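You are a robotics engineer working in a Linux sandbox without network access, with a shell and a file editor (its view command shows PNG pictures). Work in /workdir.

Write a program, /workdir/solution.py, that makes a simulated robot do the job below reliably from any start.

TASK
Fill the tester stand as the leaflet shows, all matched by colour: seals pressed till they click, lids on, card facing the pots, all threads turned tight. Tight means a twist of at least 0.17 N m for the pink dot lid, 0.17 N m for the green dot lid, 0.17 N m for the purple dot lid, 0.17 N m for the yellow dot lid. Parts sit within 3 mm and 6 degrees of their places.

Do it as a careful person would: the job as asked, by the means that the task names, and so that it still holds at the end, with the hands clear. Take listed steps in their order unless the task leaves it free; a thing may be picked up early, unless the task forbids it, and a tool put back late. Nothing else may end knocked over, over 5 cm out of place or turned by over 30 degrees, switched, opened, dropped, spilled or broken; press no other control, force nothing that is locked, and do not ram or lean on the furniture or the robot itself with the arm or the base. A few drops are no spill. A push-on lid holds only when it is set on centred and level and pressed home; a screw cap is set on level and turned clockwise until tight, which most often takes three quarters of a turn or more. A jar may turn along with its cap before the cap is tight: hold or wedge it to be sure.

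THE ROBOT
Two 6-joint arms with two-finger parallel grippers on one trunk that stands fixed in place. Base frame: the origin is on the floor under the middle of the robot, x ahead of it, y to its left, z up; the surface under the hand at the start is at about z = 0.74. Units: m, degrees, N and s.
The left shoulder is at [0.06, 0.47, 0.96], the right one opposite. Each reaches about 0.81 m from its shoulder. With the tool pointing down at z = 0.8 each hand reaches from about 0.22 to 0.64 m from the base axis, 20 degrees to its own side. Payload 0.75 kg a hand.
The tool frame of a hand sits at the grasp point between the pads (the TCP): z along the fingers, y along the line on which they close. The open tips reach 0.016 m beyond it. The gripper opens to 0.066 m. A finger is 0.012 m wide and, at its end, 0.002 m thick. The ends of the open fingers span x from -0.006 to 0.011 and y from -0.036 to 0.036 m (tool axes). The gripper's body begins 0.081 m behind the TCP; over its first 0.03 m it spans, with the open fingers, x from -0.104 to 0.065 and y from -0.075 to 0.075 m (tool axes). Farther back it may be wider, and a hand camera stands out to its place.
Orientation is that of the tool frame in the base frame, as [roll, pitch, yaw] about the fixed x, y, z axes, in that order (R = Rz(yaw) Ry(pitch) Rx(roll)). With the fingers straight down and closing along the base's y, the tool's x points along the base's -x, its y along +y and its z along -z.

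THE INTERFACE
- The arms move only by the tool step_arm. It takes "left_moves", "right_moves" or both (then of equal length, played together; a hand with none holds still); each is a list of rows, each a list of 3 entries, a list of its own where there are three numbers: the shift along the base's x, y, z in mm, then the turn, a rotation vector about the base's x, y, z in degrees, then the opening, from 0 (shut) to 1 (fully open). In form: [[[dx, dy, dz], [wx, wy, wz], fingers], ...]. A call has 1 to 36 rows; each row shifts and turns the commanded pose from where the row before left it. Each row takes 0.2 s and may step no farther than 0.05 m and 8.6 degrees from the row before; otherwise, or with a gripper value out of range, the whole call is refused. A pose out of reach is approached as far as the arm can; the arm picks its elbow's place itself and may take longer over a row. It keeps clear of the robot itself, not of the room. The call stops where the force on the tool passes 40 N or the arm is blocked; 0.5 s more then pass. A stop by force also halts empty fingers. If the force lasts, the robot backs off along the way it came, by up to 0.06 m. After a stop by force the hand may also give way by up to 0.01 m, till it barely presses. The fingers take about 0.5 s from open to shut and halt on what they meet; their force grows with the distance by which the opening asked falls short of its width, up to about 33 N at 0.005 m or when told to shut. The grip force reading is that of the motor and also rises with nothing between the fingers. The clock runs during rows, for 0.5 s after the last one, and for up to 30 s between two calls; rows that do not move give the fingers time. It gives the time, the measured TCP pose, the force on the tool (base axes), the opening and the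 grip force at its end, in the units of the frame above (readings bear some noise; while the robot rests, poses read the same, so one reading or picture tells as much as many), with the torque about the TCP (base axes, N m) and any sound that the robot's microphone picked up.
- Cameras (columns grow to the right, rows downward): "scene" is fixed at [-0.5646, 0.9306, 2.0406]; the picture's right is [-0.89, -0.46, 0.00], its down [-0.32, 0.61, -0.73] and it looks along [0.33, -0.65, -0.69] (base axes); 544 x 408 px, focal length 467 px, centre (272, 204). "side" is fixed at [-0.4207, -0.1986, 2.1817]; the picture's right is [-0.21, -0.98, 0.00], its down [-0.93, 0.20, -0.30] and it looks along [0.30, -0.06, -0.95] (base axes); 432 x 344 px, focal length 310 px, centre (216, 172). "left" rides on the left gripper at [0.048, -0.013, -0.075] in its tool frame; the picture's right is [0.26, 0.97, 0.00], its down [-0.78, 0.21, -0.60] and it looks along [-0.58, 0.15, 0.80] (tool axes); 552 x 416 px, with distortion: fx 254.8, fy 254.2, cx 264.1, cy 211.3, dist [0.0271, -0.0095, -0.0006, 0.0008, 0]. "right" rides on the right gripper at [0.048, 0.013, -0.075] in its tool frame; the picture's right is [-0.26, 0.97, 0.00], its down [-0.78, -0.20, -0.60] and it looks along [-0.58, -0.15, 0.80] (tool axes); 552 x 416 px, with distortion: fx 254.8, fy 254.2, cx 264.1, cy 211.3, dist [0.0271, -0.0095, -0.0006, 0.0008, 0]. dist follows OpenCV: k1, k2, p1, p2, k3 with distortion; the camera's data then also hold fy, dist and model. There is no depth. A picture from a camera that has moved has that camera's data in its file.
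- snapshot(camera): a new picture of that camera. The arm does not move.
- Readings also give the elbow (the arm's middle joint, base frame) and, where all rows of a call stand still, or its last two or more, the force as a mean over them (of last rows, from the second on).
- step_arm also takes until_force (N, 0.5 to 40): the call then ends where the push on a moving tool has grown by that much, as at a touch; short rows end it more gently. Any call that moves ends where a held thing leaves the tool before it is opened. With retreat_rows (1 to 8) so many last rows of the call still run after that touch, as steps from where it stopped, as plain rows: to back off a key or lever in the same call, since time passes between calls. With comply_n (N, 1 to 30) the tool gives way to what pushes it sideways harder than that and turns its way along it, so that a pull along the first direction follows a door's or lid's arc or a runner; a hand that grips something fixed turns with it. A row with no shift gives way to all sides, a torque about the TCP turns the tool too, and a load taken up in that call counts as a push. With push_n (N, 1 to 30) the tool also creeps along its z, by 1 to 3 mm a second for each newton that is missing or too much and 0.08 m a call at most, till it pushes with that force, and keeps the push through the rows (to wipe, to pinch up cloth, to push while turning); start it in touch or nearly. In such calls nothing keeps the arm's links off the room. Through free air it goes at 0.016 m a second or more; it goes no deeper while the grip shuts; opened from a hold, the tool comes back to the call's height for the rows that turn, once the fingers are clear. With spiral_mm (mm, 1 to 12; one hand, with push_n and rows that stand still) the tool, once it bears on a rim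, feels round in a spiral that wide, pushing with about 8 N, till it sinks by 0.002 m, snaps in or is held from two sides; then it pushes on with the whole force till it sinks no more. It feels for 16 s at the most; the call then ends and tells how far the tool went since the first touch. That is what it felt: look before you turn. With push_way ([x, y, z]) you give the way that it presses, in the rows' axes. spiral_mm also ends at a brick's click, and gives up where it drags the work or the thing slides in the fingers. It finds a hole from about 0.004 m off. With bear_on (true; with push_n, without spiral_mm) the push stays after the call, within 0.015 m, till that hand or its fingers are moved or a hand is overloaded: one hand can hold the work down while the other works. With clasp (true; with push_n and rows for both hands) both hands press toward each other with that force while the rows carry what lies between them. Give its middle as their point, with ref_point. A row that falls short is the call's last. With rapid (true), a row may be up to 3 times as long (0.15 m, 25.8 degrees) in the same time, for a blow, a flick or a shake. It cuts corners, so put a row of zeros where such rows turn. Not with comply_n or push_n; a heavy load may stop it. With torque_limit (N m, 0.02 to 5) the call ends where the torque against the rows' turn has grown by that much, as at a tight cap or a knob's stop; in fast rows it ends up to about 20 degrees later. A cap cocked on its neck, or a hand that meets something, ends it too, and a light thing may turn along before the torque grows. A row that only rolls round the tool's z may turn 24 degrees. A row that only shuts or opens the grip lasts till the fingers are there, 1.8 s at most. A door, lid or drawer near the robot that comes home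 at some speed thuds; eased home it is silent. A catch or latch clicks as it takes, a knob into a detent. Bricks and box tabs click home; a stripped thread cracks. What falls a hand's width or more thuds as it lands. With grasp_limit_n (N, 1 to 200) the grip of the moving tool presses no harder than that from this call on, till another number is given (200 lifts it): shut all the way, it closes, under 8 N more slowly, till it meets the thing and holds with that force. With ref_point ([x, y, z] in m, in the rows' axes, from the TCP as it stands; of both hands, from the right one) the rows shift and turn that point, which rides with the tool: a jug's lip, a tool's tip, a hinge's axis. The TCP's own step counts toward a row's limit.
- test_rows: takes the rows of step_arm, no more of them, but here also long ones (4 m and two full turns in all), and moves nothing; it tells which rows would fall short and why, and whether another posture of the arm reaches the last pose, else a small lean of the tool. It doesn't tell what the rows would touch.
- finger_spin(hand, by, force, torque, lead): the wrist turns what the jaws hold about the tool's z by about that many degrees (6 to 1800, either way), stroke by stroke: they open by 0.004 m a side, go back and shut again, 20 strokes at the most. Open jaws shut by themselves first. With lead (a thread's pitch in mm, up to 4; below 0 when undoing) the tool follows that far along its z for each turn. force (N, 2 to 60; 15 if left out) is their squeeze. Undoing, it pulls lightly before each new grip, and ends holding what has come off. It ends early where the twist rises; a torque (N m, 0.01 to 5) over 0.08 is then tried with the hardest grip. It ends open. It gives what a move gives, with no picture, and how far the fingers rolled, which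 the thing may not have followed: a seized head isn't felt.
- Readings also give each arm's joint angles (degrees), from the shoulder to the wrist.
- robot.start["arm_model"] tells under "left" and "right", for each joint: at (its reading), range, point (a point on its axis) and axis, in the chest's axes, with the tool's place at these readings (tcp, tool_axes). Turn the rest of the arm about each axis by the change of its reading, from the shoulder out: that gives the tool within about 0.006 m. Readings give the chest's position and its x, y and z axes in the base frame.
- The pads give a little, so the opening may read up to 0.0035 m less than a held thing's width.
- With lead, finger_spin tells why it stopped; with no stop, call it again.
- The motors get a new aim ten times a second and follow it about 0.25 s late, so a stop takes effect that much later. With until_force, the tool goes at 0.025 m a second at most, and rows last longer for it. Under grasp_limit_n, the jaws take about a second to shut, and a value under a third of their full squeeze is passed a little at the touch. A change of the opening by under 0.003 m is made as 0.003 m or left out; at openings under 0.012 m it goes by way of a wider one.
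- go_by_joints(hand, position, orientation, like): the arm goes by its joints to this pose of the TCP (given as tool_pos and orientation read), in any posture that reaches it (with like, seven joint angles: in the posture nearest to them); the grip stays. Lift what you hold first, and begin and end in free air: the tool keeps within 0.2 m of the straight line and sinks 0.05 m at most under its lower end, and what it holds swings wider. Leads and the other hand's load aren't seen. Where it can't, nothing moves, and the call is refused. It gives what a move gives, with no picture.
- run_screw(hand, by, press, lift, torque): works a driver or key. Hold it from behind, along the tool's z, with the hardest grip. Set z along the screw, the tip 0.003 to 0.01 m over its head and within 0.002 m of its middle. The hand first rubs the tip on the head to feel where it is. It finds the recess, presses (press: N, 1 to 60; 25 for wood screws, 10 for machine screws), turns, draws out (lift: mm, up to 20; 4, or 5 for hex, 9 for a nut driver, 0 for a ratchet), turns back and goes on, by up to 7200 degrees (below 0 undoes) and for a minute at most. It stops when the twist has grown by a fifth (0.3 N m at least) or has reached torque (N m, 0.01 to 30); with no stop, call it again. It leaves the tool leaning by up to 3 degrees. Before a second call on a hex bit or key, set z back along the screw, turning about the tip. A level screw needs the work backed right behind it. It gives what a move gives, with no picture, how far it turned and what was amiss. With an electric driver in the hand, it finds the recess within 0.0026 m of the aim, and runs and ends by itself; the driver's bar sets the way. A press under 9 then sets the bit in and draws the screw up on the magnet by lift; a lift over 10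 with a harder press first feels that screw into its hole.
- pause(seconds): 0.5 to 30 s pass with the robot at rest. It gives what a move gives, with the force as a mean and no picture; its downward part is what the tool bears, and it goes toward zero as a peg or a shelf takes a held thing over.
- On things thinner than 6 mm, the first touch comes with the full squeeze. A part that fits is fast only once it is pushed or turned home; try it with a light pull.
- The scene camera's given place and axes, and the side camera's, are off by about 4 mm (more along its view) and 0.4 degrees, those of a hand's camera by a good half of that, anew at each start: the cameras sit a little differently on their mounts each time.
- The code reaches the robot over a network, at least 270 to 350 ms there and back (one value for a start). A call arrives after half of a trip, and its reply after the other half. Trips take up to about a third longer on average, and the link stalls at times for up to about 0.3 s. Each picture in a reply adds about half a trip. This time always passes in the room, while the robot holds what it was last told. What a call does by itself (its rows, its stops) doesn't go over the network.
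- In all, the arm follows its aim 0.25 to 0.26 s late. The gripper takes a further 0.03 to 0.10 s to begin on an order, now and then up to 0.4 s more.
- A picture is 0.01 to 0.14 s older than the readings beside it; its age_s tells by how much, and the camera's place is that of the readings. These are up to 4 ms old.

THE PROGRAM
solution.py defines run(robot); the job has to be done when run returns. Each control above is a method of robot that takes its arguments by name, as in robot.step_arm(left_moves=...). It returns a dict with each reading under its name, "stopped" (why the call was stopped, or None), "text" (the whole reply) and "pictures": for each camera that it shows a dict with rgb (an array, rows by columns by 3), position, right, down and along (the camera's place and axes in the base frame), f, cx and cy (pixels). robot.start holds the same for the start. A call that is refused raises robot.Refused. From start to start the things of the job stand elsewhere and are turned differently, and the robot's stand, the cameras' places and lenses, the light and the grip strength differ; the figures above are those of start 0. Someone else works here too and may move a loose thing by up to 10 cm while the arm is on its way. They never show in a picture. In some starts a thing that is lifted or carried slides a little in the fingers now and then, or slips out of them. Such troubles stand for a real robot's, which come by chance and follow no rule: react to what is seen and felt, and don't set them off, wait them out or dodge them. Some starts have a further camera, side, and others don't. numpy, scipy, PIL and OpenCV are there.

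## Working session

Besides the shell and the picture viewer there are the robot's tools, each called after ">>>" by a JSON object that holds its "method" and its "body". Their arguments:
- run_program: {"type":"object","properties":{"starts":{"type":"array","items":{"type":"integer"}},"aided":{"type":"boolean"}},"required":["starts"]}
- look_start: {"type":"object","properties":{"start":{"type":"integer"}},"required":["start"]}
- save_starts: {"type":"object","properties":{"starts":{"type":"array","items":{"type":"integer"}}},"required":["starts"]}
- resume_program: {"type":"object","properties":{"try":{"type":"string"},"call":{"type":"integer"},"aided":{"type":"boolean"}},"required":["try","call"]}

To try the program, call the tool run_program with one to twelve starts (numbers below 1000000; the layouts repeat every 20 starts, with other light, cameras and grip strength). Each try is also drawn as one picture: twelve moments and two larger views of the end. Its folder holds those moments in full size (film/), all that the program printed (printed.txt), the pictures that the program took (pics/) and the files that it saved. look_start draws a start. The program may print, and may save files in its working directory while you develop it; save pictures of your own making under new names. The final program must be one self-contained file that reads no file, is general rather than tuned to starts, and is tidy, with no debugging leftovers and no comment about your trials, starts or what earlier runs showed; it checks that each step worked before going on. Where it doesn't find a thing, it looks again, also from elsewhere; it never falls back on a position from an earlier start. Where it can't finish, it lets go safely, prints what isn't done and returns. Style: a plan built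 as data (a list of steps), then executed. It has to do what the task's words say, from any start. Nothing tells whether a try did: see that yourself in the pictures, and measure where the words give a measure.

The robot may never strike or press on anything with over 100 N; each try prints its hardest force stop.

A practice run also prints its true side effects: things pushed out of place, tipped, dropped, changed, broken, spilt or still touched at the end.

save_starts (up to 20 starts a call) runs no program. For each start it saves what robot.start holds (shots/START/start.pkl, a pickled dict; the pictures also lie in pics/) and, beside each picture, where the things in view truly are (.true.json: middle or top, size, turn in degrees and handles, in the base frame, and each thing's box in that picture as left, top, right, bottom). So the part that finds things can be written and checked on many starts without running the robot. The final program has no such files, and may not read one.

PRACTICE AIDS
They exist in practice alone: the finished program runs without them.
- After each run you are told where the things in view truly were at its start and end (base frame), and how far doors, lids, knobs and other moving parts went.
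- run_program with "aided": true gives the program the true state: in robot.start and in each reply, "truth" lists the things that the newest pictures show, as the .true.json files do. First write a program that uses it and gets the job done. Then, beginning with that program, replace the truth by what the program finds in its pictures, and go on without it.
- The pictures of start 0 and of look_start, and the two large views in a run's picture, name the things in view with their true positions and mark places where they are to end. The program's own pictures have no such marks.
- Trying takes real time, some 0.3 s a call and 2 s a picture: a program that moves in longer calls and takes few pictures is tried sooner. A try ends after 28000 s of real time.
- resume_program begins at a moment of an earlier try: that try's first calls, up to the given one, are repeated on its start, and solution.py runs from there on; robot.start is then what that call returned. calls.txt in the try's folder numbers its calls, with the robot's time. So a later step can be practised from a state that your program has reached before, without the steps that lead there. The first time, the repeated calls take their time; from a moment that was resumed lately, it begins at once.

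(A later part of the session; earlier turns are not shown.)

```bash
cd /workdir/w; wc -l core.py arm.py vis.py job.py harness.py e12.py; cat job.py
```

```text
   72 core.py
   91 arm.py
  278 vis.py
  603 job.py
   91 harness.py
   21 e12.py
 1156 total


# ---------------------------------------------------------------- the hands

TIP = np.array([0.0037, 0.0, 0.016])
PAD = np.array([0.0033, 0.0, 0.010])
CARRY_HEIGHT, FREE_HEIGHT = 0.85, 0.875


class Trouble(Exception):
    """A step has not worked this time."""


def attitude(heading, tilt=0.0, sideways=0.0):
    """Fingers down with the camera behind them, tipped out along the heading and then to its left."""
    return rz(heading) @ ry(-tilt) @ turn([sideways, 0, 0]) @ DOWN


def hand_points(width):
    """Points on the outside of the fingers and on the front of the gripper's body, in tool axes."""
    fingers = [[x, s * (width / 2 + y), 0.016 - back] for s in (-1, 1) for back in np.arange(0.001, 0.08, 0.008)
               for x in (0.0085 + 0.21 * back, -0.001 - 0.36 * back) for y in (0, 0.0033 + 0.42 * back)]
    return np.array(fingers + [[x, y, -0.081] for x in np.linspace(-0.104, 0.065, 8) for y in np.linspace(-0.075, 0.075, 7)])


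class Hand(Arm):
    """An arm with its camera, in true poses: it learns from its pictures how far the readings are off."""

    def __init__(self, robot, hand):
        super().__init__(robot, hand)
        self.mount, self.mount_shifts = nominal_mount(hand), []
        self.lean, self.roll, self.rise = np.zeros(3), 0.0, 0.0
        self.held, self.hold = None, None
        self.parked = False

    def radial(self, p):
        return bearing(p - SHOULDER[self.hand])

    def leaning(self, p):
        return turn(rz(self.radial(p)) @ self.lean)

    def pose(self):
        return self.p + UP * self.rise, self.leaning(self.p) @ self.R @ rz(self.roll)

    def reading(self, p, R):
        return p - UP * self.rise, self.leaning(p).T @ R @ rz(-self.roll)

    def reaches(self, p, R, spare=0.0):
        p, R = self.reading(p, R)
        if not 0.2 < norm(p - HAND * R[:, 2] - SHOULDER[self.hand]) < 0.595 - spare:
            return False
        q = inverse(self.hand, p, R)
        return q[1] < 68.5 and abs(q[3]) < 110 and 20 < q[4] < 122 and abs(q[5]) < 165

    def go(self, p, R, step=0.04, **options):
        self.parked = False
        arrived = self.move(*self.reading(p, R), step, **options)
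        self.carry()
        return arrived

    def nudge(self, p, R, *how, **options):
        self.trim(*self.reading(p, R), *how, **options)
        self.carry()

    def rise_to(self, z):
        p, R = self.pose()
        if p[2] < z - 0.004:
            self.go(at_height(p, z), R, 0.025, push=(0, 0, 0))

    def travel(self, p, R, **options):
        """Up to a free height, across, and down to the pose."""
        if norm((p - self.pose()[0])[:2]) > 0.03:
            height = max(p[2] + 0.01, CARRY_HEIGHT if self.held else FREE_HEIGHT)
            self.rise_to(height)
            self.go(at_height(p, height), R, **options)
        self.go(p, R, 0.012, **options)

    def settle(self, p, R, way):
        """Arrives slowly along the way, which leaves the joints on a known side of their friction."""
        self.go(p - 0.012 * way, R, 0.012)
        self.go(p, R, 0.006)
        self.nudge(p, R)

    def roll_to(self, angle):
        """Rolls the wrist alone."""
        count = int(abs(angle - self.q[5]) / 22) + 1
        self.play([np.r_[self.q[:5], roll] for roll in np.linspace(self.q[5], angle, count + 1)[1:]], learn=False)

    def park(self):
        if not self.parked:
            p, R = SHOULDER[self.hand] + [0.27, 0, 0.02], attitude(0)
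            if self.command is None:
                self.start_at(p, R)
            else:
                self.rise_to(FREE_HEIGHT)
                self.go(p, R, 0.048, opening=1.0)
            self.parked = True

    def take_hold(self, thing):
        p, R = self.pose()
        self.held, self.hold = thing, ((thing.p - p) @ R, R.T @ thing.R)

    def carry(self):
        if self.held:
            p, R = self.pose()
            self.held.p, self.held.R = p + R @ self.hold[0], R @ self.hold[1]

    def look(self):
        picture = self.robot.snapshot(camera=self.hand)['pictures'][self.hand]
        if len(self.mount_shifts) < 3 and self.width > 0.065:
            self.find_mount(picture)
        return View(picture, *self.pose(), self.mount, self.width)

    def find_mount(self, picture):
        """Finds where the camera really sits from the outlines of the open fingers."""
        place, axes = nominal_mount(self.hand)
        view, pairs = View(picture, np.zeros(3), np.eye(3), (place, axes), None), finger_edges(self.width)
        normals, steps, grid = view.normals(pairs), np.full((len(pairs), 3), -0.6), np.arange(-8, 9) / 1000
        shift = view.slide(pairs[:, 0], normals, steps, np.array([[x, y, z] for x in grid for y in grid for z in grid[::2]]))
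        motion, support = view.fit(lambda more, _: (pairs[:, 0] + shift + more, normals, steps), np.zeros(3), np.eye(6)[:, :3] * 0.003)
        if support > 0.8:
            self.mount_shifts.append(shift + motion[:3])
            self.mount = (place - np.median(self.mount_shifts, axis=0), axes)

    def overlook(self, point, heading=None, distance=0.36):
        """Looks at a point from above, so that it shows just clear of the fingertips."""
        heading = self.radial(point) if heading is None else heading
        for tilt in range(0, 50, 5):
            R = attitude(heading, tilt)
            p = point - R @ (self.mount[0] + distance * np.array([-0.35, 0, 0.94]))
            if self.reaches(p, R, 0.01):
                self.rise_to(FREE_HEIGHT)
                self.go(p, R, 0.048, opening=1.0)
                return self.look()


# ---------------------------------------------------------------- the job

GRIP = {'pot': (0.024, 1.0, 0.048), 'seal': (0.0145, 0.5, 0.013), 'lid': (0.013, 1.0, 0.049), 'card': (0.088, 0.45, 0.002)}
KINDS = ('pot', 'seal', 'lid')
TIGHT = 0.25
SEAT = {'pot': (0.0, 0.008), 'seal': (0.038, 0.004), 'lid': (0.036, 0.007)}
PATCH = {'pot': (0.025, 0.03, 0.1), 'seal': (0.006, 0.028, 0.06), 'lid': (0.024, 0.022, 0.048)}
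STAND_YAW = -90.0
LOOSE, UNSETTLED = np.diag([0.005, 0.005, 0.003, 0, 0, 0]), np.diag([0.003, 0.003, 0.003, 4, 4, 0])
SPOTS = np.array([[0.48, 0.0], [0.42, 0.28], [0.42, -0.28], [0.34, 0.0], [0.54, 0.26], [0.54, -0.26], [0.6, 0.0],
                  [0.34, 0.2], [0.34, -0.2], [0.4, 0.42], [0.4, -0.42], [0.5, 0.13], [0.5, -0.13]])


class Job:
    def __init__(self, robot):
        self.hands = [Hand(robot, name) for name in SHOULDER]
        self.stand, self.card = Thing('stand'), Thing('card')
        self.parts = {(kind, colour): Thing(kind, colour) for kind in KINDS for colour in COLOURS}
        self.seated, self.survey_views, self.berth = [], [], None

    def use(self, hand):
        for other in self.hands:
            if other is not hand or hand.command is None:
                other.park()
        return hand

    def nearest_hand(self, p):
        return min(self.hands, key=lambda hand: norm(p[:2] - SHOULDER[hand.hand][:2]))

    def others(self, *but):
        return [thing for thing in (self.stand, self.card, *self.parts.values()) if thing.p is not None and thing not in but]

    # ------------------------------------------------------------ seeing

    def body(self, thing):
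        return [thing] + (self.seated if thing is self.stand else [])

    def locate(self, view, thing, freedom, within=0.0, seeds=None, pivot=None, enough=0.55, ample=0.75):
        """Fits the thing to the picture from each seed pose and keeps the best fit, if it is good enough."""
        body = self.body(thing)
        best = (enough, None, [(part.p, part.R) for part in body])
        for p, R in [(thing.p, thing.R)] if seeds is None else seeds:
            if thing.p is not None:
                displace(body[1:], p - thing.p, R @ thing.R.T, thing.p)
            thing.p, thing.R = p, R
            motion, support = view.match(body, self.others(*body), p if pivot is None else pivot, freedom, within)
            if support > best[0]:
                best = (support, motion, [(part.p, part.R) for part in body])
            if support > ample:
                break
        for part, pose in zip(body, best[2]):
            part.p, part.R = pose
        return best[1]

    def seeds(self, view, thing):
        """Poses from which to fit a thing: where it was last seen, and where patches of its colours suggest."""
        seeds = [] if thing.p is None else [(thing.p, thing.R)]
        if thing is self.stand:
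            tags = [(well[0], tag) for colour, well in WELLS.items() for tag in view.blobs(colour, TABLE + DECK, 0.015, 0.05)]
            for (x, a), (x2, b) in itertools.combinations(tags, 2):
                if x2 > x and abs(norm(b - a) - (x2 - x)) < 0.012:
                    R = rz(bearing(b - a))
                    seeds.append(((a + b) / 2 - R @ [(x + x2) / 2, TAG_Y, DECK], R))
        elif thing is self.card:
            pots = [self.parts['pot', colour].p for colour in COLOURS if self.parts['pot', colour] not in self.seated]
            if pots and all(p is not None for p in pots):
                middle = at_height(np.median(pots, axis=0), TRAY_FLOOR)
                seeds += [(middle + [x, y, 0], rz(yaw)) for yaw in (-90, -100, -80) for x in (0.11, 0.07, 0.15) for y in (0, -0.03, 0.03)]
        else:
            height, least, most = PATCH[thing.kind]
            seeds += [(at_height(p, TRAY_FLOOR), np.eye(3)) for p in view.blobs(thing.colour, TRAY_FLOOR + height, least, most)
                      if min(norm((p - shoulder)[:2]) for shoulder in SHOULDER.values()) < 0.7]
        return seeds

    def see(self, hand, view, thing):
        """Finds the thing in the picture. The stand also tells how the hand really leans and how high it is."""
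        if thing is not self.stand:
            freedom = np.diag([0.005, 0.005, 0.003, 2, 2, 3]) if thing is self.card else LOOSE
            return self.locate(view, thing, freedom, 0.02, self.seeds(view, thing)) is not None
        p = hand.pose()[0]
        if self.locate(view, thing, np.diag([0.01, 0.01, 0.003, 1.5, 1.5, 4]), 0.02, self.seeds(view, thing), p) is None:
            return False
        level = rz(thing.yaw) @ thing.R.T
        drop = UP * (TABLE - (level @ (thing.p - p) + p)[2])
        displace(self.body(thing), drop, level, p)
        view.eye, view.axes = level @ (view.eye - p) + p + drop, level @ view.axes
        hand.lean, hand.rise = hand.lean + rz(-hand.radial(p)) @ rotvec(level), hand.rise + drop[2]
        hand.carry()
        return True

    def find(self, thing, hand=None):
        """Looks for a thing where it was last seen, then all over the table."""
        around = SPOTS[0 if thing is self.stand else 1 if thing.kind in ('pot', 'card') else 2] if thing.p is None else thing.p[:2]
        spots = [around] + sorted(SPOTS, key=lambda spot: norm(spot - around))[thing.p is None:]
        for spot in spots:
            looker = self.use(hand or self.nearest_hand(spot))
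            view = looker.overlook(at_height(spot, TABLE))
            if view and self.see(looker, view, thing):
                return view
        raise Trouble(f'the {thing.name} is nowhere to be seen')

    def survey(self):
        for hand in self.hands:
            self.find(self.stand, hand)
            self.find_roll(hand)
            self.survey_views.append(hand.overlook(np.array([0.33, SHOULDER[hand.hand][1] / 6, TABLE]), 0, 0.4))
            wanted = [thing for (kind, _), thing in self.parts.items() if (kind == 'pot') == (hand.hand == 'left')]
            wanted += [self.card] * (hand.hand == 'left')
            while wanted:
                view = self.find(wanted.pop(0))
                self.survey_views.append(view)
                wanted = [thing for thing in wanted if not self.see(hand, view, thing)]

    def find_roll(self, hand):
        """Finds how far the hand is turned from its reading, by how the stand moves between two pictures."""
        heading, middle, sights = hand.radial(self.stand.p), self.stand.p, []
        for side in (0.08, -0.08, 0.04, -0.04):
            view = hand.overlook(middle + rz(heading) @ [0, side, 0], heading, 0.33)
            if view and self.see(hand, view, self.stand):
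                sights.append((hand.pose()[0], self.stand.p))
                moved, slipped = np.subtract(sights[-1], sights[0])
                if norm(moved) > 0.07 and norm(slipped) < 0.17 * norm(moved):
                    error = wrap(bearing(moved) - bearing(moved - slipped))
                    hand.roll -= error
                    displace([self.stand], 0, rz(error), hand.pose()[0])
                    return
        raise Trouble('the stand could not be sighted from two places')

    # ------------------------------------------------------------ the stand

    def free_table(self, grid):
        """Which points of the table the survey showed as bare wood or under the stand."""
        votes = 0
        for view in self.survey_views:
            warmth, brightness = view.log @ CHROMA[1], view.log.mean(2)
            bright = (view.clear > 0) & (brightness > np.percentile(brightness[view.clear > 0], 75) - 0.55)
            wood = bright & (np.abs(warmth - np.percentile(warmth[bright], 60) - 0.02) < 0.12)
            votes = votes + view.sample(np.float32(np.where(wood, 1.0, -0.9) * view.clear), view.pixels(grid))
        return (votes > 0) | (np.abs(self.stand.local(grid)[..., :2]) < [0.158, 0.065]).all(-1)

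    def choose_berth(self):
        """The free place for the stand from which the wells are least far for both arms."""
        cell = 0.004
        grid = np.stack(np.meshgrid(np.arange(0.16, 0.7, cell), np.arange(-0.36, 0.36, cell), [TABLE], indexing='ij'), -1)[:, :, 0]
        taken = np.float32(~self.free_table(grid))
        crowding = sum(cv2.blur(taken, (int(long / cell) | 1, int(wide / cell) | 1)) for long, wide in ((0.305, 0.105), (0.33, 0.11)))
        far = np.max([norm(grid + rz(STAND_YAW) @ well - shoulder, axis=2) for well in WELLS.values() for shoulder in SHOULDER.values()], axis=0)
        return grid.reshape(-1, 3)[(far + 0.8 * crowding).argmin()]

    def stand_route(self):
        """Poses (place, yaw) by which the stand comes to its berth; it turns in the middle between the trays."""
        p, yaw = self.stand.p, self.stand.yaw
        change = wrap(STAND_YAW - yaw)
        turning_place = self.berth + [0.085, 0, 0]
        corners = [(p, yaw)] + [(turning_place, yaw), (turning_place, yaw + 0.8 * change)] * int(abs(change) > 20) + [(self.berth, yaw + change)]
        route = [(p, yaw)]
        for (a, first), (b, last) in zip(corners, corners[1:]):
            count = int(max(norm(b - a) / 0.008, abs(last - first) / 4)) + 1
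            route += [(a + (b - a) * k / count, first + (last - first) * k / count) for k in range(1, count + 1)]
        return route

    @staticmethod
    def stand_grip(place, yaw, along, facing, tilt, sideways):
        """The pose of fingers that hold the wood between two wells."""
        R = attitude(yaw + facing, tilt, sideways)
        depth = 0.005 * np.sin(np.radians(tilt)) + 0.012 * abs(np.sin(np.radians(sideways)))
        return place + rz(yaw) @ [along, WELLS['pink'][1], WELL_FLOOR + depth] - R @ TIP, R

    def bring_stand(self):
        if self.berth is None:
            self.berth = self.choose_berth()
        for _ in range(8):
            if norm(self.stand.p - self.berth) < 0.012 and abs(wrap(self.stand.yaw - STAND_YAW)) < 5:
                return
            self.drag_stand()
        raise Trouble('the stand does not come within reach')

    def drag_stand(self):
        def way(hand, grip):
            poses = (self.stand_grip(*pose, *grip) for pose in self.stand_route())
            return list(itertools.takewhile(lambda pose: hand.reaches(*pose), poses))

        def merit(choice):
            hand, (along, _, tilt, sideways) = choice
            poses = way(*choice)
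            if not poses or not hand.reaches(poses[0][0] - 0.045 * poses[0][1][:, 2], poses[0][1], 0.004):
                return -np.inf
            room = min(self.clearance(*pose, 0.05, self.stand) for pose in poses[::4])
            return len(poses) - (tilt / 12) ** 2 - abs(sideways) / 3 - abs(along) * 50 - 2000 * max(0, 0.01 - room)

        hand, grip = max(itertools.product(self.hands, itertools.product((0, -0.074, 0.074), (90, -90), range(0, 41, 10), (0, 8, -8))), key=merit)
        if merit((hand, grip)) == -np.inf:
            raise Trouble('no hand reaches the stand')

        def pose():
            return self.stand_grip(self.stand.p, self.stand.yaw, *grip)

        self.approach(self.use(hand), self.stand, pose, 0.75)
        hand.settle(*pose(), pose()[1][:, 2])
        hand.go(*pose(), push=(0, 0, -4))
        self.close(hand, 0.0235)
        poses = way(hand, grip) or [pose()]
        p, R = poses[-1]
        if hand.play([inverse(hand.hand, *hand.reading(*pose)) for pose in poses]):
            hand.go(p + 0.7 * at_height(p - hand.pose()[0], 0), R, 0.005)
        hand.play([hand.q], push=(0, 0, 0), learn=False)
        self.stand.p = at_height(hand.pose()[0], TABLE)
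        hand.grip(0.7)
        self.find(self.stand, hand)

    # ------------------------------------------------------------ gripping

    def clearance(self, p, R, width, *but):
        points = hand_points(width) @ R.T + p
        near = [thing for thing in self.others(*but) if norm(thing.p - p) < 0.25]
        return min([solid.distance(thing.local(points)).min() for thing in near for solid in thing.solids[:2]], default=1.0)

    def approach(self, hand, thing, pose, opening, back=0.045):
        """Hovers before the pose until a picture from there confirms it."""
        for _ in range(3):
            p, R = pose()
            if not hand.reaches(p - back * R[:, 2], R, -0.008):
                break
            hand.travel(p - back * R[:, 2], R, opening=opening)
            if not self.see(hand, hand.look(), thing):
                self.find(thing)
                break
            if norm(pose()[0] - p) < 0.008:
                return
        raise Trouble(f'the {thing.name} is not where it was')

    @staticmethod
    def close(hand, width):
        if abs(hand.grip(0.0) - width) > 0.004:
            raise Trouble('the fingers closed on the wrong width')

    def grasp(self, hand, thing, pose, opening, width):
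        self.approach(self.use(hand), thing, pose, opening)
        hand.settle(*pose(), pose()[1][:, 2])
        self.close(hand, width)
        p, R = hand.pose()
        upright = thing.R[:, 2] - R[:, 1] * (R[:, 1] @ thing.R[:, 2])
        sideways = R[:, 1] * np.sign(R[:, 1] @ thing.R[:, 1] + 1e-9)
        thing.R = np.c_[np.cross(sideways, upright / norm(upright)), sideways, upright / norm(upright)]
        thing.p = thing.p - R[:, 1] * (R[:, 1] @ (thing.p - p))
        hand.take_hold(thing)

    def see_held(self, hand, view):
        """Finds how the held thing sits in the fingers, where it may have slid."""
        thing, (p, R) = hand.held, hand.pose()
        if hand.width < 0.5 * GRIP[thing.kind][2]:
            hand.held = None
            raise Trouble(f'the {thing.name} slipped out')
        freedom = np.kron(np.eye(2), R) * [0.002, 0.0004, 0.002, 0.5, 2.5, 0]
        seeds = [(thing.p - UP * down + R[:, 0] * along, thing.R) for down in (0, 0.004, 0.008) for along in (0, -0.004, 0.004)]
        if self.locate(view, thing, freedom, seeds=seeds, pivot=p + R @ PAD, enough=0.5, ample=0.6) is not None:
            hand.take_hold(thing)

    def sight(self, hand):
        """Looks at the stand with a thing in the hand."""
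        view = hand.look()
        seen = self.see(hand, view, self.stand)
        self.see_held(hand, view)
        return seen

    def let_go(self, hand, opening):
        hand.play([hand.q], push=(0, 0, 0), learn=False)
        hand.held = None
        hand.grip(opening)

    # ------------------------------------------------------------ pots, seals and lids

    def seat_of(self, thing):
        return self.stand.world(WELLS[thing.colour] + UP * SEAT[thing.kind][0])

    def choose_grasp(self, thing):
        """The hand, the tilt and the two headings with which a round thing is taken and set down."""
        height, opening, _ = GRIP[thing.kind]
        own = [self.parts[kind, thing.colour] for kind in KINDS]

        def best(hand, tilt, base, preferred, *ignored):
            options = [(np.inf, 0)]
            for heading in hand.radial(base) + np.arange(-80, 81, 10):
                R = attitude(heading, tilt)
                p = base + UP * height - R @ PAD
                if hand.reaches(p, R, 0.004) and hand.reaches(at_height(p, CARRY_HEIGHT), R, 0.004):
                    room = self.clearance(p, R, 0.066 * opening, *ignored)
                    options.append((abs(wrap(heading - preferred)) / 40 + 1000 * max(0, 0.003 - room), heading))
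            return min(options)

        choices = []
        for hand, tilt in itertools.product(self.hands, range(0, 46, 3)):
            put = best(hand, tilt, self.seat_of(thing), self.stand.yaw + 90, *own)
            take = best(hand, tilt, thing.p, hand.radial(thing.p), thing) if put[0] < np.inf else put
            choices.append((tilt / 6 + take[0] + put[0], hand, tilt, take[1], put[1]))
        cost, *choice = min(choices, key=lambda choice: choice[0])
        if cost == np.inf:
            raise Trouble(f'no hand reaches both the {thing.name} and its place')
        return choice

    def set_on(self, kind, colour):
        thing = self.parts[kind, colour]
        height, opening, width = GRIP[kind]
        hand, tilt, take, put = self.choose_grasp(thing)
        R = attitude(take, tilt)
        self.grasp(hand, thing, lambda: (thing.world(UP * height) - R @ PAD, R), opening, width)
        hand.rise_to(hand.pose()[0][2] + 0.02)
        self.see_held(hand, hand.look())

        def pose(above):
            R = attitude(put, tilt)
            R = turn(np.degrees(np.cross(R @ hand.hold[1][:, 2], UP))) @ R
            return self.seat_of(thing) + UP * above - R @ hand.hold[0], R

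        hand.travel(*pose(CARRY_HEIGHT - 0.01 - pose(0)[0][2]))
        if not self.sight(hand):
            raise Trouble('the stand is not where it was')
        entry = SEAT[kind][1] + 0.004
        hand.go(*pose(entry + 0.008), 0.012)
        hand.go(*pose(entry), 0.006)
        for _ in range(3):
            self.sight(hand)
            miss = norm((pose(0)[0] - hand.pose()[0])[:2])
            hand.nudge(*pose(entry))
            if miss < 0.0015:
                break
        hand.nudge(*pose(0), (1, 3, 4, 5), 4, push=(0, 0, -2))
        for radius in (0.002, 0.004):
            if hand.pose()[0][2] - pose(0)[0][2] > 0.003:
                self.wiggle(hand, *pose(0), radius)
        self.let_go(hand, min(opening, 0.93))
        hand.go(hand.pose()[0] + UP * 0.045, hand.pose()[1], 0.015)
        self.check_seat(hand, thing)

    @staticmethod
    def wiggle(hand, p, R, radius):
        circle = [p + rz(angle) @ [radius, 0, 0] for angle in range(0, 360, 45)] + [p]
        hand.play([inverse(hand.hand, *hand.reading(point, R)) for point in circle], push=(0, 0, -3))

    def check_seat(self, hand, thing):
        """Looks whether a thing sits on its seat; if so, it rides on the stand from then on."""
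        thing.p, thing.R = self.seat_of(thing), np.eye(3)
        self.seated.append(thing)
        view = hand.look()
        seen = self.see(hand, view, self.stand)
        self.seated.remove(thing)
        seat = thing.p
        seeds = [(seat + UP * up, thing.R) for up in (0, 0.004, 0.008)]
        if not seen or self.locate(view, thing, UNSETTLED, 0.008, seeds, enough=0.45, ample=0.6) is None:
            self.find(thing)
        if norm((thing.p - seat)[:2]) > 0.003 or thing.p[2] - seat[2] > 0.004:
            raise Trouble(f'the {thing.name} does not sit right')
        thing.p, thing.R = seat, np.eye(3)
        self.seated.append(thing)

    def bear_on(self, thing, height, opening):
        """Sets the tips of the parted fingers on top of a seated thing. Returns the hand."""
        hand = self.use(self.nearest_hand(thing.p))
        R = attitude(self.stand.yaw + 90)

        def pose():
            return thing.p + UP * (height + 0.002) - R @ TIP, R

        self.approach(hand, self.stand, pose, opening, 0.035)
        hand.settle(*pose(), -UP)
        hand.nudge(pose()[0] - UP * 0.002, R, (1, 3, 4, 5), 2, push=(0, 0, -8))
        return hand

    def press_seal(self, colour):
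        seal = self.parts['seal', colour]
        hand = self.bear_on(seal, 0.0063, 0.35)
        hand.sounds, q = '', hand.q
        for force in (26, 34, 41, 47):
            if 'snap' in hand.sounds or not hand.play([q] * 3, push=(0, 0, -force)):
                break
        hand.play([hand.q] * 3, push=(0, 0, 0), learn=False)
        hand.rise_to(0.84)
        if 'snap' not in hand.sounds:
            raise Trouble(f'the {seal.name} did not click')
        seal.p = self.seat_of(seal) - UP * 0.002

    def screw_lid(self, colour):
        """Runs the lid down its thread, in two strokes of the wrist."""
        lid = self.parts['lid', colour]
        hand = self.use(self.nearest_hand(lid.p))

        def pose(heading=self.stand.yaw + 90):
            R = attitude(heading)
            return lid.p + UP * 0.011 - R @ [0.0005, 0, PAD[2]], R

        self.approach(hand, self.stand, pose, 0.93, 0.04)
        p, R = pose(hand.radial(lid.p) + 155)
        hand.roll_to(-155)
        hand.settle(p, R, -UP)
        for stroke in range(2):
            if stroke:
                hand.roll_to(-155)
                hand.nudge(p, R)
            self.close(hand, GRIP['lid'][2])
            hand.play([hand.q] * 2, push=(0, 0, -8))
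            hand.roll_to(155)
            self.let_go(hand, 0.93)
        hand.rise_to(0.84)
        hand.roll_to(0)
        lid.p = self.seat_of(lid) - UP * 0.004

    def tighten_lid(self, colour):
        """Twists the lid under a firm push, which wedges the pot in its well, till the twist is felt."""
        lid = self.parts['lid', colour]
        hand = self.bear_on(lid, 0.024, 0.55)
        twists = []
        for force in (36, 36, 36, 42, 46):
            if len(twists) >= 3 and min(twists[-2:]) > TIGHT or not hand.play([hand.q] * 3, push=(0, 0, -force)):
                break
            middle = hand.p + hand.R @ TIP
            hand.play([inverse(hand.hand, middle - rz(-5 * k) @ hand.R @ TIP, rz(-5 * k) @ hand.R) for k in range(1, 6)])
            twists.append(abs(hand.torque[2]))
        hand.play([hand.q] * 3, push=(0, 0, 0), learn=False)
        hand.rise_to(0.84)
        self.twists = twists
        if max(twists, default=0) < TIGHT:
            raise Trouble(f'the {lid.name} is not tight')

    # ------------------------------------------------------------ the card

    def insert_card(self):
        card, hand = self.card, self.hands[0]
        height, opening, width = GRIP['card']
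        pinch, corner = np.array([-0.045, 0, height]), np.array([-0.075, 0, 0])

        def grip(p, R, tilt):
            return p + R @ pinch - R @ attitude(0, tilt) @ PAD, R @ attitude(0, tilt)

        places = [(card.p + UP * 0.04, card.R), (self.stand.world(SLOT) + UP * 0.07, self.stand.R)]
        tilt = next((tilt for tilt in range(6, 37, 3) if all(hand.reaches(*grip(*place, tilt), 0.006) for place in places)), 36)
        self.use(hand).travel(*grip(card.p + [-0.05, 0, 0.06], card.R, tilt), opening=opening)
        self.grasp(hand, card, lambda: grip(card.p, card.R, tilt), opening, width)
        hand.go(hand.pose()[0] + card.R[:, 2] * 0.03, hand.pose()[1], 0.008)
        self.see_held(hand, hand.look())

        def pose(inside, above, slant):
            """The card's near corner so far inside the slot's end and above its floor, with the far corner raised."""
            R = self.stand.R @ ry(-slant)
            p = self.stand.world(SLOT + corner + [inside, 0, above]) - R @ corner
            return p - R @ hand.hold[1].T @ hand.hold[0], R @ hand.hold[1].T

        hand.go(at_height(hand.pose()[0] + [-0.03, 0, 0], pose(0, 0.065, 0)[0][2]), hand.pose()[1], 0.02)
        hand.travel(*pose(0.007, 0.055, 3))
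        if not self.sight(hand):
            raise Trouble('the stand is not where it was')
        hand.go(*pose(0.007, 0.023, 3), 0.012)
        hand.go(*pose(0.007, 0.013, 3), 0.006)
        for _ in range(3):
            self.sight(hand)
            miss = norm((pose(0.007, 0.013, 3)[0] - hand.pose()[0])[:2])
            hand.nudge(*pose(0.007, 0.013, 3))
            if miss < 0.001:
                break
        hand.nudge(*pose(0.007, 0.003, 3), (1, 3, 4, 5), 3)
        self.sight(hand)
        hand.nudge(*pose(-0.001, 0.003, 3), (1, 3, 4, 5), 3, learn=False)
        self.sight(hand)
        hand.go(*pose(-0.001, 0, 0), 0.002, push=(0, 0, -3))
        self.sight(hand)
        self.let_go(hand, opening)
        hand.go(hand.pose()[0] + UP * 0.04, hand.pose()[1], 0.01)
        self.find(self.stand, hand)
```

```bash
cd /workdir/w; cat core.py arm.py harness.py e12.py cfg.py mk.sh
```

```text
import itertools

import numpy as np
import cv2
from scipy.optimize import least_squares
from scipy.spatial.transform import Rotation

DOWN = np.diag([-1.0, 1.0, -1.0])
UP = np.array([0.0, 0.0, 1.0])
SHOULDER = {'left': np.array([0.06, 0.47, 0.96]), 'right': np.array([0.06, -0.47, 0.96])}
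UPPER_ARM, FOREARM, HAND = np.array([0.06, 0.0, 0.3]), 0.3, 0.2
JOINT_STIFFNESS = np.radians([43, 265, 227, 10, 37, 10.4])


def turn(vector):
    return Rotation.from_rotvec(vector, degrees=True).as_matrix()


def rz(angle):
    return turn([0, 0, angle])


def ry(angle):
    return turn([0, angle, 0])


def rotvec(R):
    return Rotation.from_matrix(R).as_rotvec(degrees=True)


def wrap(angle, period=360.0):
    return (angle + period / 2) % period - period / 2


def bearing(v):
    return np.degrees(np.arctan2(v[1], v[0]))


def at_height(p, z):
    return np.array([p[0], p[1], z])


norm = np.linalg.norm


def forward(hand, q):
    """Tool position, tool axes and Jacobian (per degree) at the joint angles q."""
    R0 = rz(q[0])
    R1 = R0 @ ry(q[1])
    R2 = R1 @ ry(q[2])
    R3 = R2 @ rz(q[3])
    R4 = R3 @ ry(q[4])
    R5 = R4 @ rz(q[5])
    base = SHOULDER[hand]
    elbow = base + R1 @ UPPER_ARM
    wrist = elbow + R2[:, 2] * FOREARM
    p = wrist + R5[:, 2] * HAND
    axes = [(base, R0[:, 2]), (base, R0[:, 1]), (elbow, R1[:, 1]), (elbow, R2[:, 2]), (wrist, R3[:, 1]), (wrist, R4[:, 2])]
    J = np.array([np.r_[np.cross(a, p - o), a] for o, a in axes]).T * np.pi / 180
    return p, R5, J


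def inverse(hand, p, R):
    w = p - HAND * R[:, 2] - SHOULDER[hand]
    upper = norm(UPPER_ARM)
    d = min(norm(w), upper + FOREARM - 1e-4)
    line = np.degrees(np.arctan2(np.hypot(w[0], w[1]), w[2]))
    shoulder = line - np.degrees(np.arccos((upper ** 2 + d * d - FOREARM ** 2) / (2 * upper * d)) + np.arctan2(UPPER_ARM[0], UPPER_ARM[2]))
    forearm = line + np.degrees(np.arccos((FOREARM ** 2 + d * d - upper ** 2) / (2 * FOREARM * d)))
    M = (rz(bearing(w)) @ ry(forearm)).T @ R
    return np.array([bearing(w), shoulder, forearm - shoulder, bearing(M[:2, 2]),
                     np.degrees(np.arccos(np.clip(M[2, 2], -1, 1))), bearing([-M[2, 0], M[2, 1]])])


class Arm:
    """One arm, in the poses that its motors read. Aims lead the wanted joint angles by sag, friction and load."""

    def __init__(self, robot, hand):
        self.robot, self.hand = robot, hand
        self.bias, self.way, self.push = np.zeros((2, 6)), np.zeros(6), np.zeros(3)
        self.sounds = ''
        self.read(robot.start)
        self.opening = min(self.width / 0.066, 1.0)
        self.command = None

    def read(self, reply):
        hand = self.hand
        self.stopped = reply.get('stopped')
        self.p = np.array(reply[hand + '_tool_pos'])
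        q = np.array(reply[hand + '_joint angles'])[[0, 1, 3, 4, 5, 6]]
        q *= [-1, 1, 1, -1, 1, -1] if hand == 'left' else 1
        p, _, J = forward(hand, q)
        self.q = q + np.linalg.pinv(J[:3]) @ (self.p - p)
        self.R = forward(hand, self.q)[1]
        self.width = reply[hand + '_gripper_width']
        self.sounds += reply.get('heard') or ''
        self.torque = np.array(reply[hand + '_torque'])

    def start_at(self, p, R):
        """Goes to a free pose by the joints, after which the commanded pose is known."""
        angles = Rotation.from_matrix(R).as_euler('xyz', degrees=True)
        self.read(self.robot.go_by_joints(hand=self.hand, position=[float(v) for v in p], orientation=angles.tolist()))
        self.command = (np.array(p, float), R)

    def aim(self, q, way=0.0, push=(0, 0, 0)):
        p, _, J = forward(self.hand, q)
        out = norm((p - SHOULDER[self.hand])[:2])
        sag = np.array([0, -2.2 * out, -0.6, 0, 0, 0])
        friction = np.array([0.22, 0.2 + out, 0.45, 0.1, 0.11, 0.25]) * way
        bias = (self.bias[0] * (1 - way) + self.bias[1] * (1 + way)) / 2
        return forward(self.hand, q + sag + friction + bias + np.degrees(J[:3].T @ push) / JOINT_STIFFNESS)[:2]

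    def play(self, path, push=None, opening=None, still=0, learn=True, **options):
        """Runs a list of joint poses, a row each, while the push on the work changes evenly to the given force."""
        push = self.push if push is None else np.array(push, float)
        self.opening = self.opening if opening is None else opening
        poses, last, way = [], self.q, np.zeros(6)
        for k, q in enumerate(path, 1):
            moving = np.abs(q - last) > 0.03
            way, last = np.where(moving, np.sign(q - last), way), np.where(moving, q, last)
            poses.append(self.aim(q, np.where(way, way, 0.6 * self.way), self.push + (push - self.push) * k / len(path)))
        self.way, self.push = np.where(way, way, self.way), push
        rows = []
        for p, R in poses + poses[-1:] * still:
            shift, spin = p - self.command[0], rotvec(R @ self.command[1].T)
            rolling = norm(shift) < 1e-6 and norm(np.cross(spin, R[:, 2])) < 1e-3
            parts = int(max(norm(shift) / 0.049, norm(spin) / (23.5 if rolling else 8.5))) + 1
            rows += [[(1000 * shift / parts).tolist(), (spin / parts).tolist(), float(self.opening)]] * parts
            self.command = (p, R)
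        for first in range(0, len(rows), 36):
            reply = self.robot.step_arm(**{self.hand + '_moves': rows[first:first + 36]}, **options)
            self.read(reply)
            if reply['stopped'] or 'short by' in reply['text']:
                self.command, self.push = self.aim(self.q), np.zeros(3)
                return False
        if learn and not push.any():
            self.bias = np.clip(self.bias + 0.8 * (way == [[-1], [1]]) * (path[-1] - self.q), -0.7, 0.7)
        return True

    def move(self, p, R, step=0.04, **options):
        """Moves along a straight line; the wrist rolls the way that its range allows."""
        goal = inverse(self.hand, p, R)
        count = int(max(norm(p - self.p) / step, abs(goal[5] - self.q[5] - goal[0] + self.q[0]) / 7.5, norm(rotvec(R @ self.R.T)) / 7.5)) + 1
        path = [inverse(self.hand, self.p + (p - self.p) * t, forward(self.hand, self.q + (goal - self.q) * t)[1])
                for t in np.arange(1, count + 1) / count]
        return self.play(path, **options)

    def trim(self, p, R, joints=(3, 4, 5), rows=1, **options):
        """A small move by few joints: the wrist for sideways, the shoulder for up and down."""
        joints = list(joints)
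        weight = np.array([1, 1, 1 in joints, 0.002, 0.002, 0.05])
        J = forward(self.hand, self.q)[2][:, joints] * weight[:, None]
        change = np.zeros(6)
        change[joints] = np.linalg.lstsq(J, np.r_[p - self.p, np.radians(rotvec(R @ self.R.T))] * weight, rcond=None)[0]
        change[np.abs(change) < 0.06] = 0
        return self.play([self.q + change * k / rows for k in range(1, rows + 1)], **options)

    def grip(self, opening, still=4, **options):
        self.opening = opening
        self.read(self.robot.step_arm(**{self.hand + '_moves': [[[0, 0, 0], [0, 0, 0], float(opening)]] * still}, **options))
        if self.stopped:
            self.command, self.push = self.aim(self.q), np.zeros(3)
        return self.width


# ======== dev harness
import pickle, time, traceback, os
np.set_printoptions(precision=4, suppress=True, linewidth=200)
class Spy:
    def __init__(s,r): s.r=r; s.start=r.start; s.tr={}; s.n=0; s.t=0; s.Refused=r.Refused; s.log=[]; s.note('start',{},r.start)
    def note(s,n,k,rep):
        s.t=rep.get('time_s',s.t); s.log.append((n,{a:b for a,b in k.items() if not a.endswith('moves')},{a:b for a,b in rep.items() if a not in('pictures','text')}))
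        for t in rep.get('truth',[]): s.tr[t['name']]=t
        if n not in('snapshot','start'):
            for l in rep['text'].split('\n'):
                if l and not l.startswith(('left','right','time_s','chest')): say('  >>',l[:200])
    def __getattr__(s,n):
        def f(**k):
            rep=getattr(s.r,n)(**k); s.n+=1; s.note(n,k,rep); return rep
        return f
LOG=[]; SPY=None
def say(*a):
    l='[%d %.0fs] '%(SPY.n,SPY.t)+' '.join(str(x) for x in a); open('trace.txt','a').write(l+'\n')
def tname(t): return {'stand':'tester stand','card':'header card'}.get(t.kind) or t.name.replace(' lid',' dot lid')
HT={'pot':.042,'seal':.016,'lid':.024,'card':.1,'stand':.028}
def tpos(t):
    r=SPY.tr.get(tname(t)); return r and (np.array(r['centre'])-[0,0,HT[t.kind]/2],r['yaw'],r['tilt'])
def mm(v): return str(np.round(np.asarray(v)*1e3,1).tolist()).replace(' ','')
VIEWS=[]
_look=Hand.look
def look(h):
    v=_look(h); v.n=SPY.n; v.hand=h.hand; v.fits=[]; v.pose=h.pose(); v.width=h.width; v.mount=h.mount; v.truth=dict(SPY.tr); VIEWS.append(v); return v
Hand.look=look
_match=View.match
def match(v,*a,**k):
    r=_match(v,*a,**k); v.sup.append(round(float(r[1]),2)); return r
View.match=match
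_locate=Job.locate
def locate(j,v,t,*a,**k):
    v.sup=[]; before=t.p; st={o.name:(o.p,o.R) for o in j.others()}; eye=(v.eye,v.axes); r=_locate(j,v,t,*a,**k); T=tpos(t)
    v.fits.append((t.name,st,{o.name:(o.p,o.R) for o in j.others()},[o.name for o in j.body(t)],eye))
    say(' ',v.hand[0],'see',t.name,v.sup[:8],'NO' if r is None else 'd%s tilt%.1f'%(mm(t.p-before) if before is not None else '',np.degrees(np.arccos(min(1,t.R[2,2]))))+(' err%s'%mm(t.p-T[0]) if T else '')+(' yaw%.1f'%wrap(t.yaw-T[1]) if T and t.kind in('stand','card') else ''))
    return r
Job.locate=locate
def traced(cls,name,after=None):
    f=getattr(cls,name)
    def g(s,*a,**k):
        say(name,*[getattr(x,'name',None) or getattr(x,'hand',None) or x for x in a if isinstance(x,(str,Thing,Hand))])
        r=f(s,*a,**k)
        if after: after(s,r,*a)
        return r
    setattr(cls,name,g)
def errs(h): return '%s lean%s roll%.1f rise%.1f'%(h.hand,h.lean.round(1),h.roll,h.rise*1e3)
traced(Job,'find'); traced(Job,'find_roll',lambda s,r,h:say(errs(h),mm(h.mount_shifts))); traced(Job,'drag_stand',lambda s,r:say('stand',s.stand.p,round(s.stand.yaw),'true',tpos(s.stand)))
traced(Job,'approach',lambda s,r,h,*a:say('  q',h.q.round(0),errs(h)))
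traced(Hand,'settle',lambda h,r,p,R,w:say('  settled off',mm(h.pose()[0]-p)))
traced(Job,'choose_grasp',lambda s,r,t:say('  grasp',r[0].hand,np.round(r[1:])))
traced(Job,'wiggle') if 0 else None
traced(Job,'see_held',lambda s,r,h,v:say('  held',mm(h.hold[0]),'w',h.width))
traced(Job,'let_go',lambda s,r,h,o:say('  z %.4f'%h.pose()[0][2]))
traced(Job,'tighten_lid',lambda s,r,c:say('  twists',np.round(s.twists,2)))
PLAYS=[]; _play=Arm.play
def play(a,path,*x,**k):
    q0,b0,w0=a.q,a.bias,a.way; r=_play(a,path,*x,**k); PLAYS.append(dict(n=SPY.n,hand=a.hand,q0=q0,want=path[-1],last=path[-2] if len(path)>1 else q0,rows=len(path),q=a.q,bias=b0,way0=w0,way=a.way,push=a.push,ok=r)); return r
Arm.play=play

_ft=Job.free_table
def ft(j,g):
    r=_ft(j,g); j.free=r; return r
Job.free_table=ft
def cb(j,r):
    im=cv2.resize(np.uint8(j.free)*200,None,fx=2,fy=2,interpolation=cv2.INTER_NEAREST); u=lambda x,y:(int((y+.36)/.002),int((x-.16)/.002))
    cv2.rectangle(im,u(r[0]-.055,r[1]-.15),u(r[0]+.055,r[1]+.15),100); cv2.imwrite('free.png',im[::-1,::-1]); say('berth',r)
traced(Job,'choose_berth',cb)
def dump():
    pickle.dump(PLAYS,open('plays.pkl','wb'))
    pickle.dump([{k:getattr(v,k) for k in('picture','n','hand','fits','pose','width','mount','truth')} for v in VIEWS],open('views.pkl','wb')); pickle.dump(SPY.log,open('log.pkl','wb'))

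def state(job):
    T={t.name:(t.p,t.R) for t in job.others()}
    H=[{k:(v.name if isinstance(v,Thing) else v) for k,v in h.__dict__.items() if k!='robot'} for h in job.hands]
    return dict(T=T,H=H,seated=[t.name for t in job.seated],berth=job.berth)
def restore(job,st):
    A={t.name:t for t in (job.stand,job.card,*job.parts.values())}
    for n,p in st['T'].items(): A[n].p,A[n].R=p
    for h,d in zip(job.hands,st['H']): h.__dict__.update(d); h.held=A.get(h.held)
    job.seated=[A[n] for n in st['seated']]; job.berth=st['berth']
def report(job):
    s=SPY.tr.get('tester stand'); o=[]
    for t in (*job.parts.values(),job.card):
        T=tpos(t)
        if T and t in job.seated or t is job.card:
            d=(T[0]-[*s['centre'][:2],.74])@rz(s['yaw'])-(SLOT if t is job.card else WELLS[t.colour]); o.append('%s%s t%d'%(t.name[:2]+t.kind[0],str(np.round(d*1e3).astype(int).tolist()).replace(' ',''),T[2]))
    return ' '.join(o)
def mkplan(colours=COLOURS):
    return ([('survey',),('bring_stand',)]+[('set_on','pot',c) for c in colours]+[s for c in colours for s in (('set_on','seal',c),('press_seal',c))]
      +[s for c in colours for s in (('set_on','lid',c),('screw_lid',c),('tighten_lid',c))]+[('insert_card',)])
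def run(robot):
    global SPY
    SPY=Spy(robot); job=Job(SPY); cfg={}; exec(open('/workdir/w/cfg.py').read(),cfg); first=0
    if cfg.get('resume') and robot.start['time_s']>1:
        run_,call=cfg['resume']; first,st=pickle.load(open(f'/workdir/runs/{run_}/states.pkl','rb'))[call]; restore(job,st); SPY.n=call; SPY.log=SPY.log*(call+1)
    states={}
    try:
        for k,step in list(enumerate(mkplan(cfg.get('colours',COLOURS))))[first:cfg.get('stop')]:
            states[SPY.n]=(k,state(job)); say('=====',k,*step)
            for attempt in range(2):
                try: getattr(job,step[0])(*step[1:]); break
                except Trouble as t:
                    say('TROUBLE',t); print(step,t)
                    for h in job.hands:
                        if not h.parked: job.let_go(h,max(h.opening,.6)); h.rise_to(FREE_HEIGHT)
            else: break
    except Exception: say(traceback.format_exc()); print(traceback.format_exc()[-200:])
    pickle.dump(states,open('states.pkl','wb')); dump(); say(report(job)) if SPY.tr else 0; print(SPY.n,report(job) if SPY.tr else '')
colours=('pink','yellow')
cd /workdir/w; cat core.py arm.py vis.py job.py harness.py e12.py > ../solution.py; python -c "import sys; sys.path.insert(0,\"/workdir\"); import solution"; date
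```

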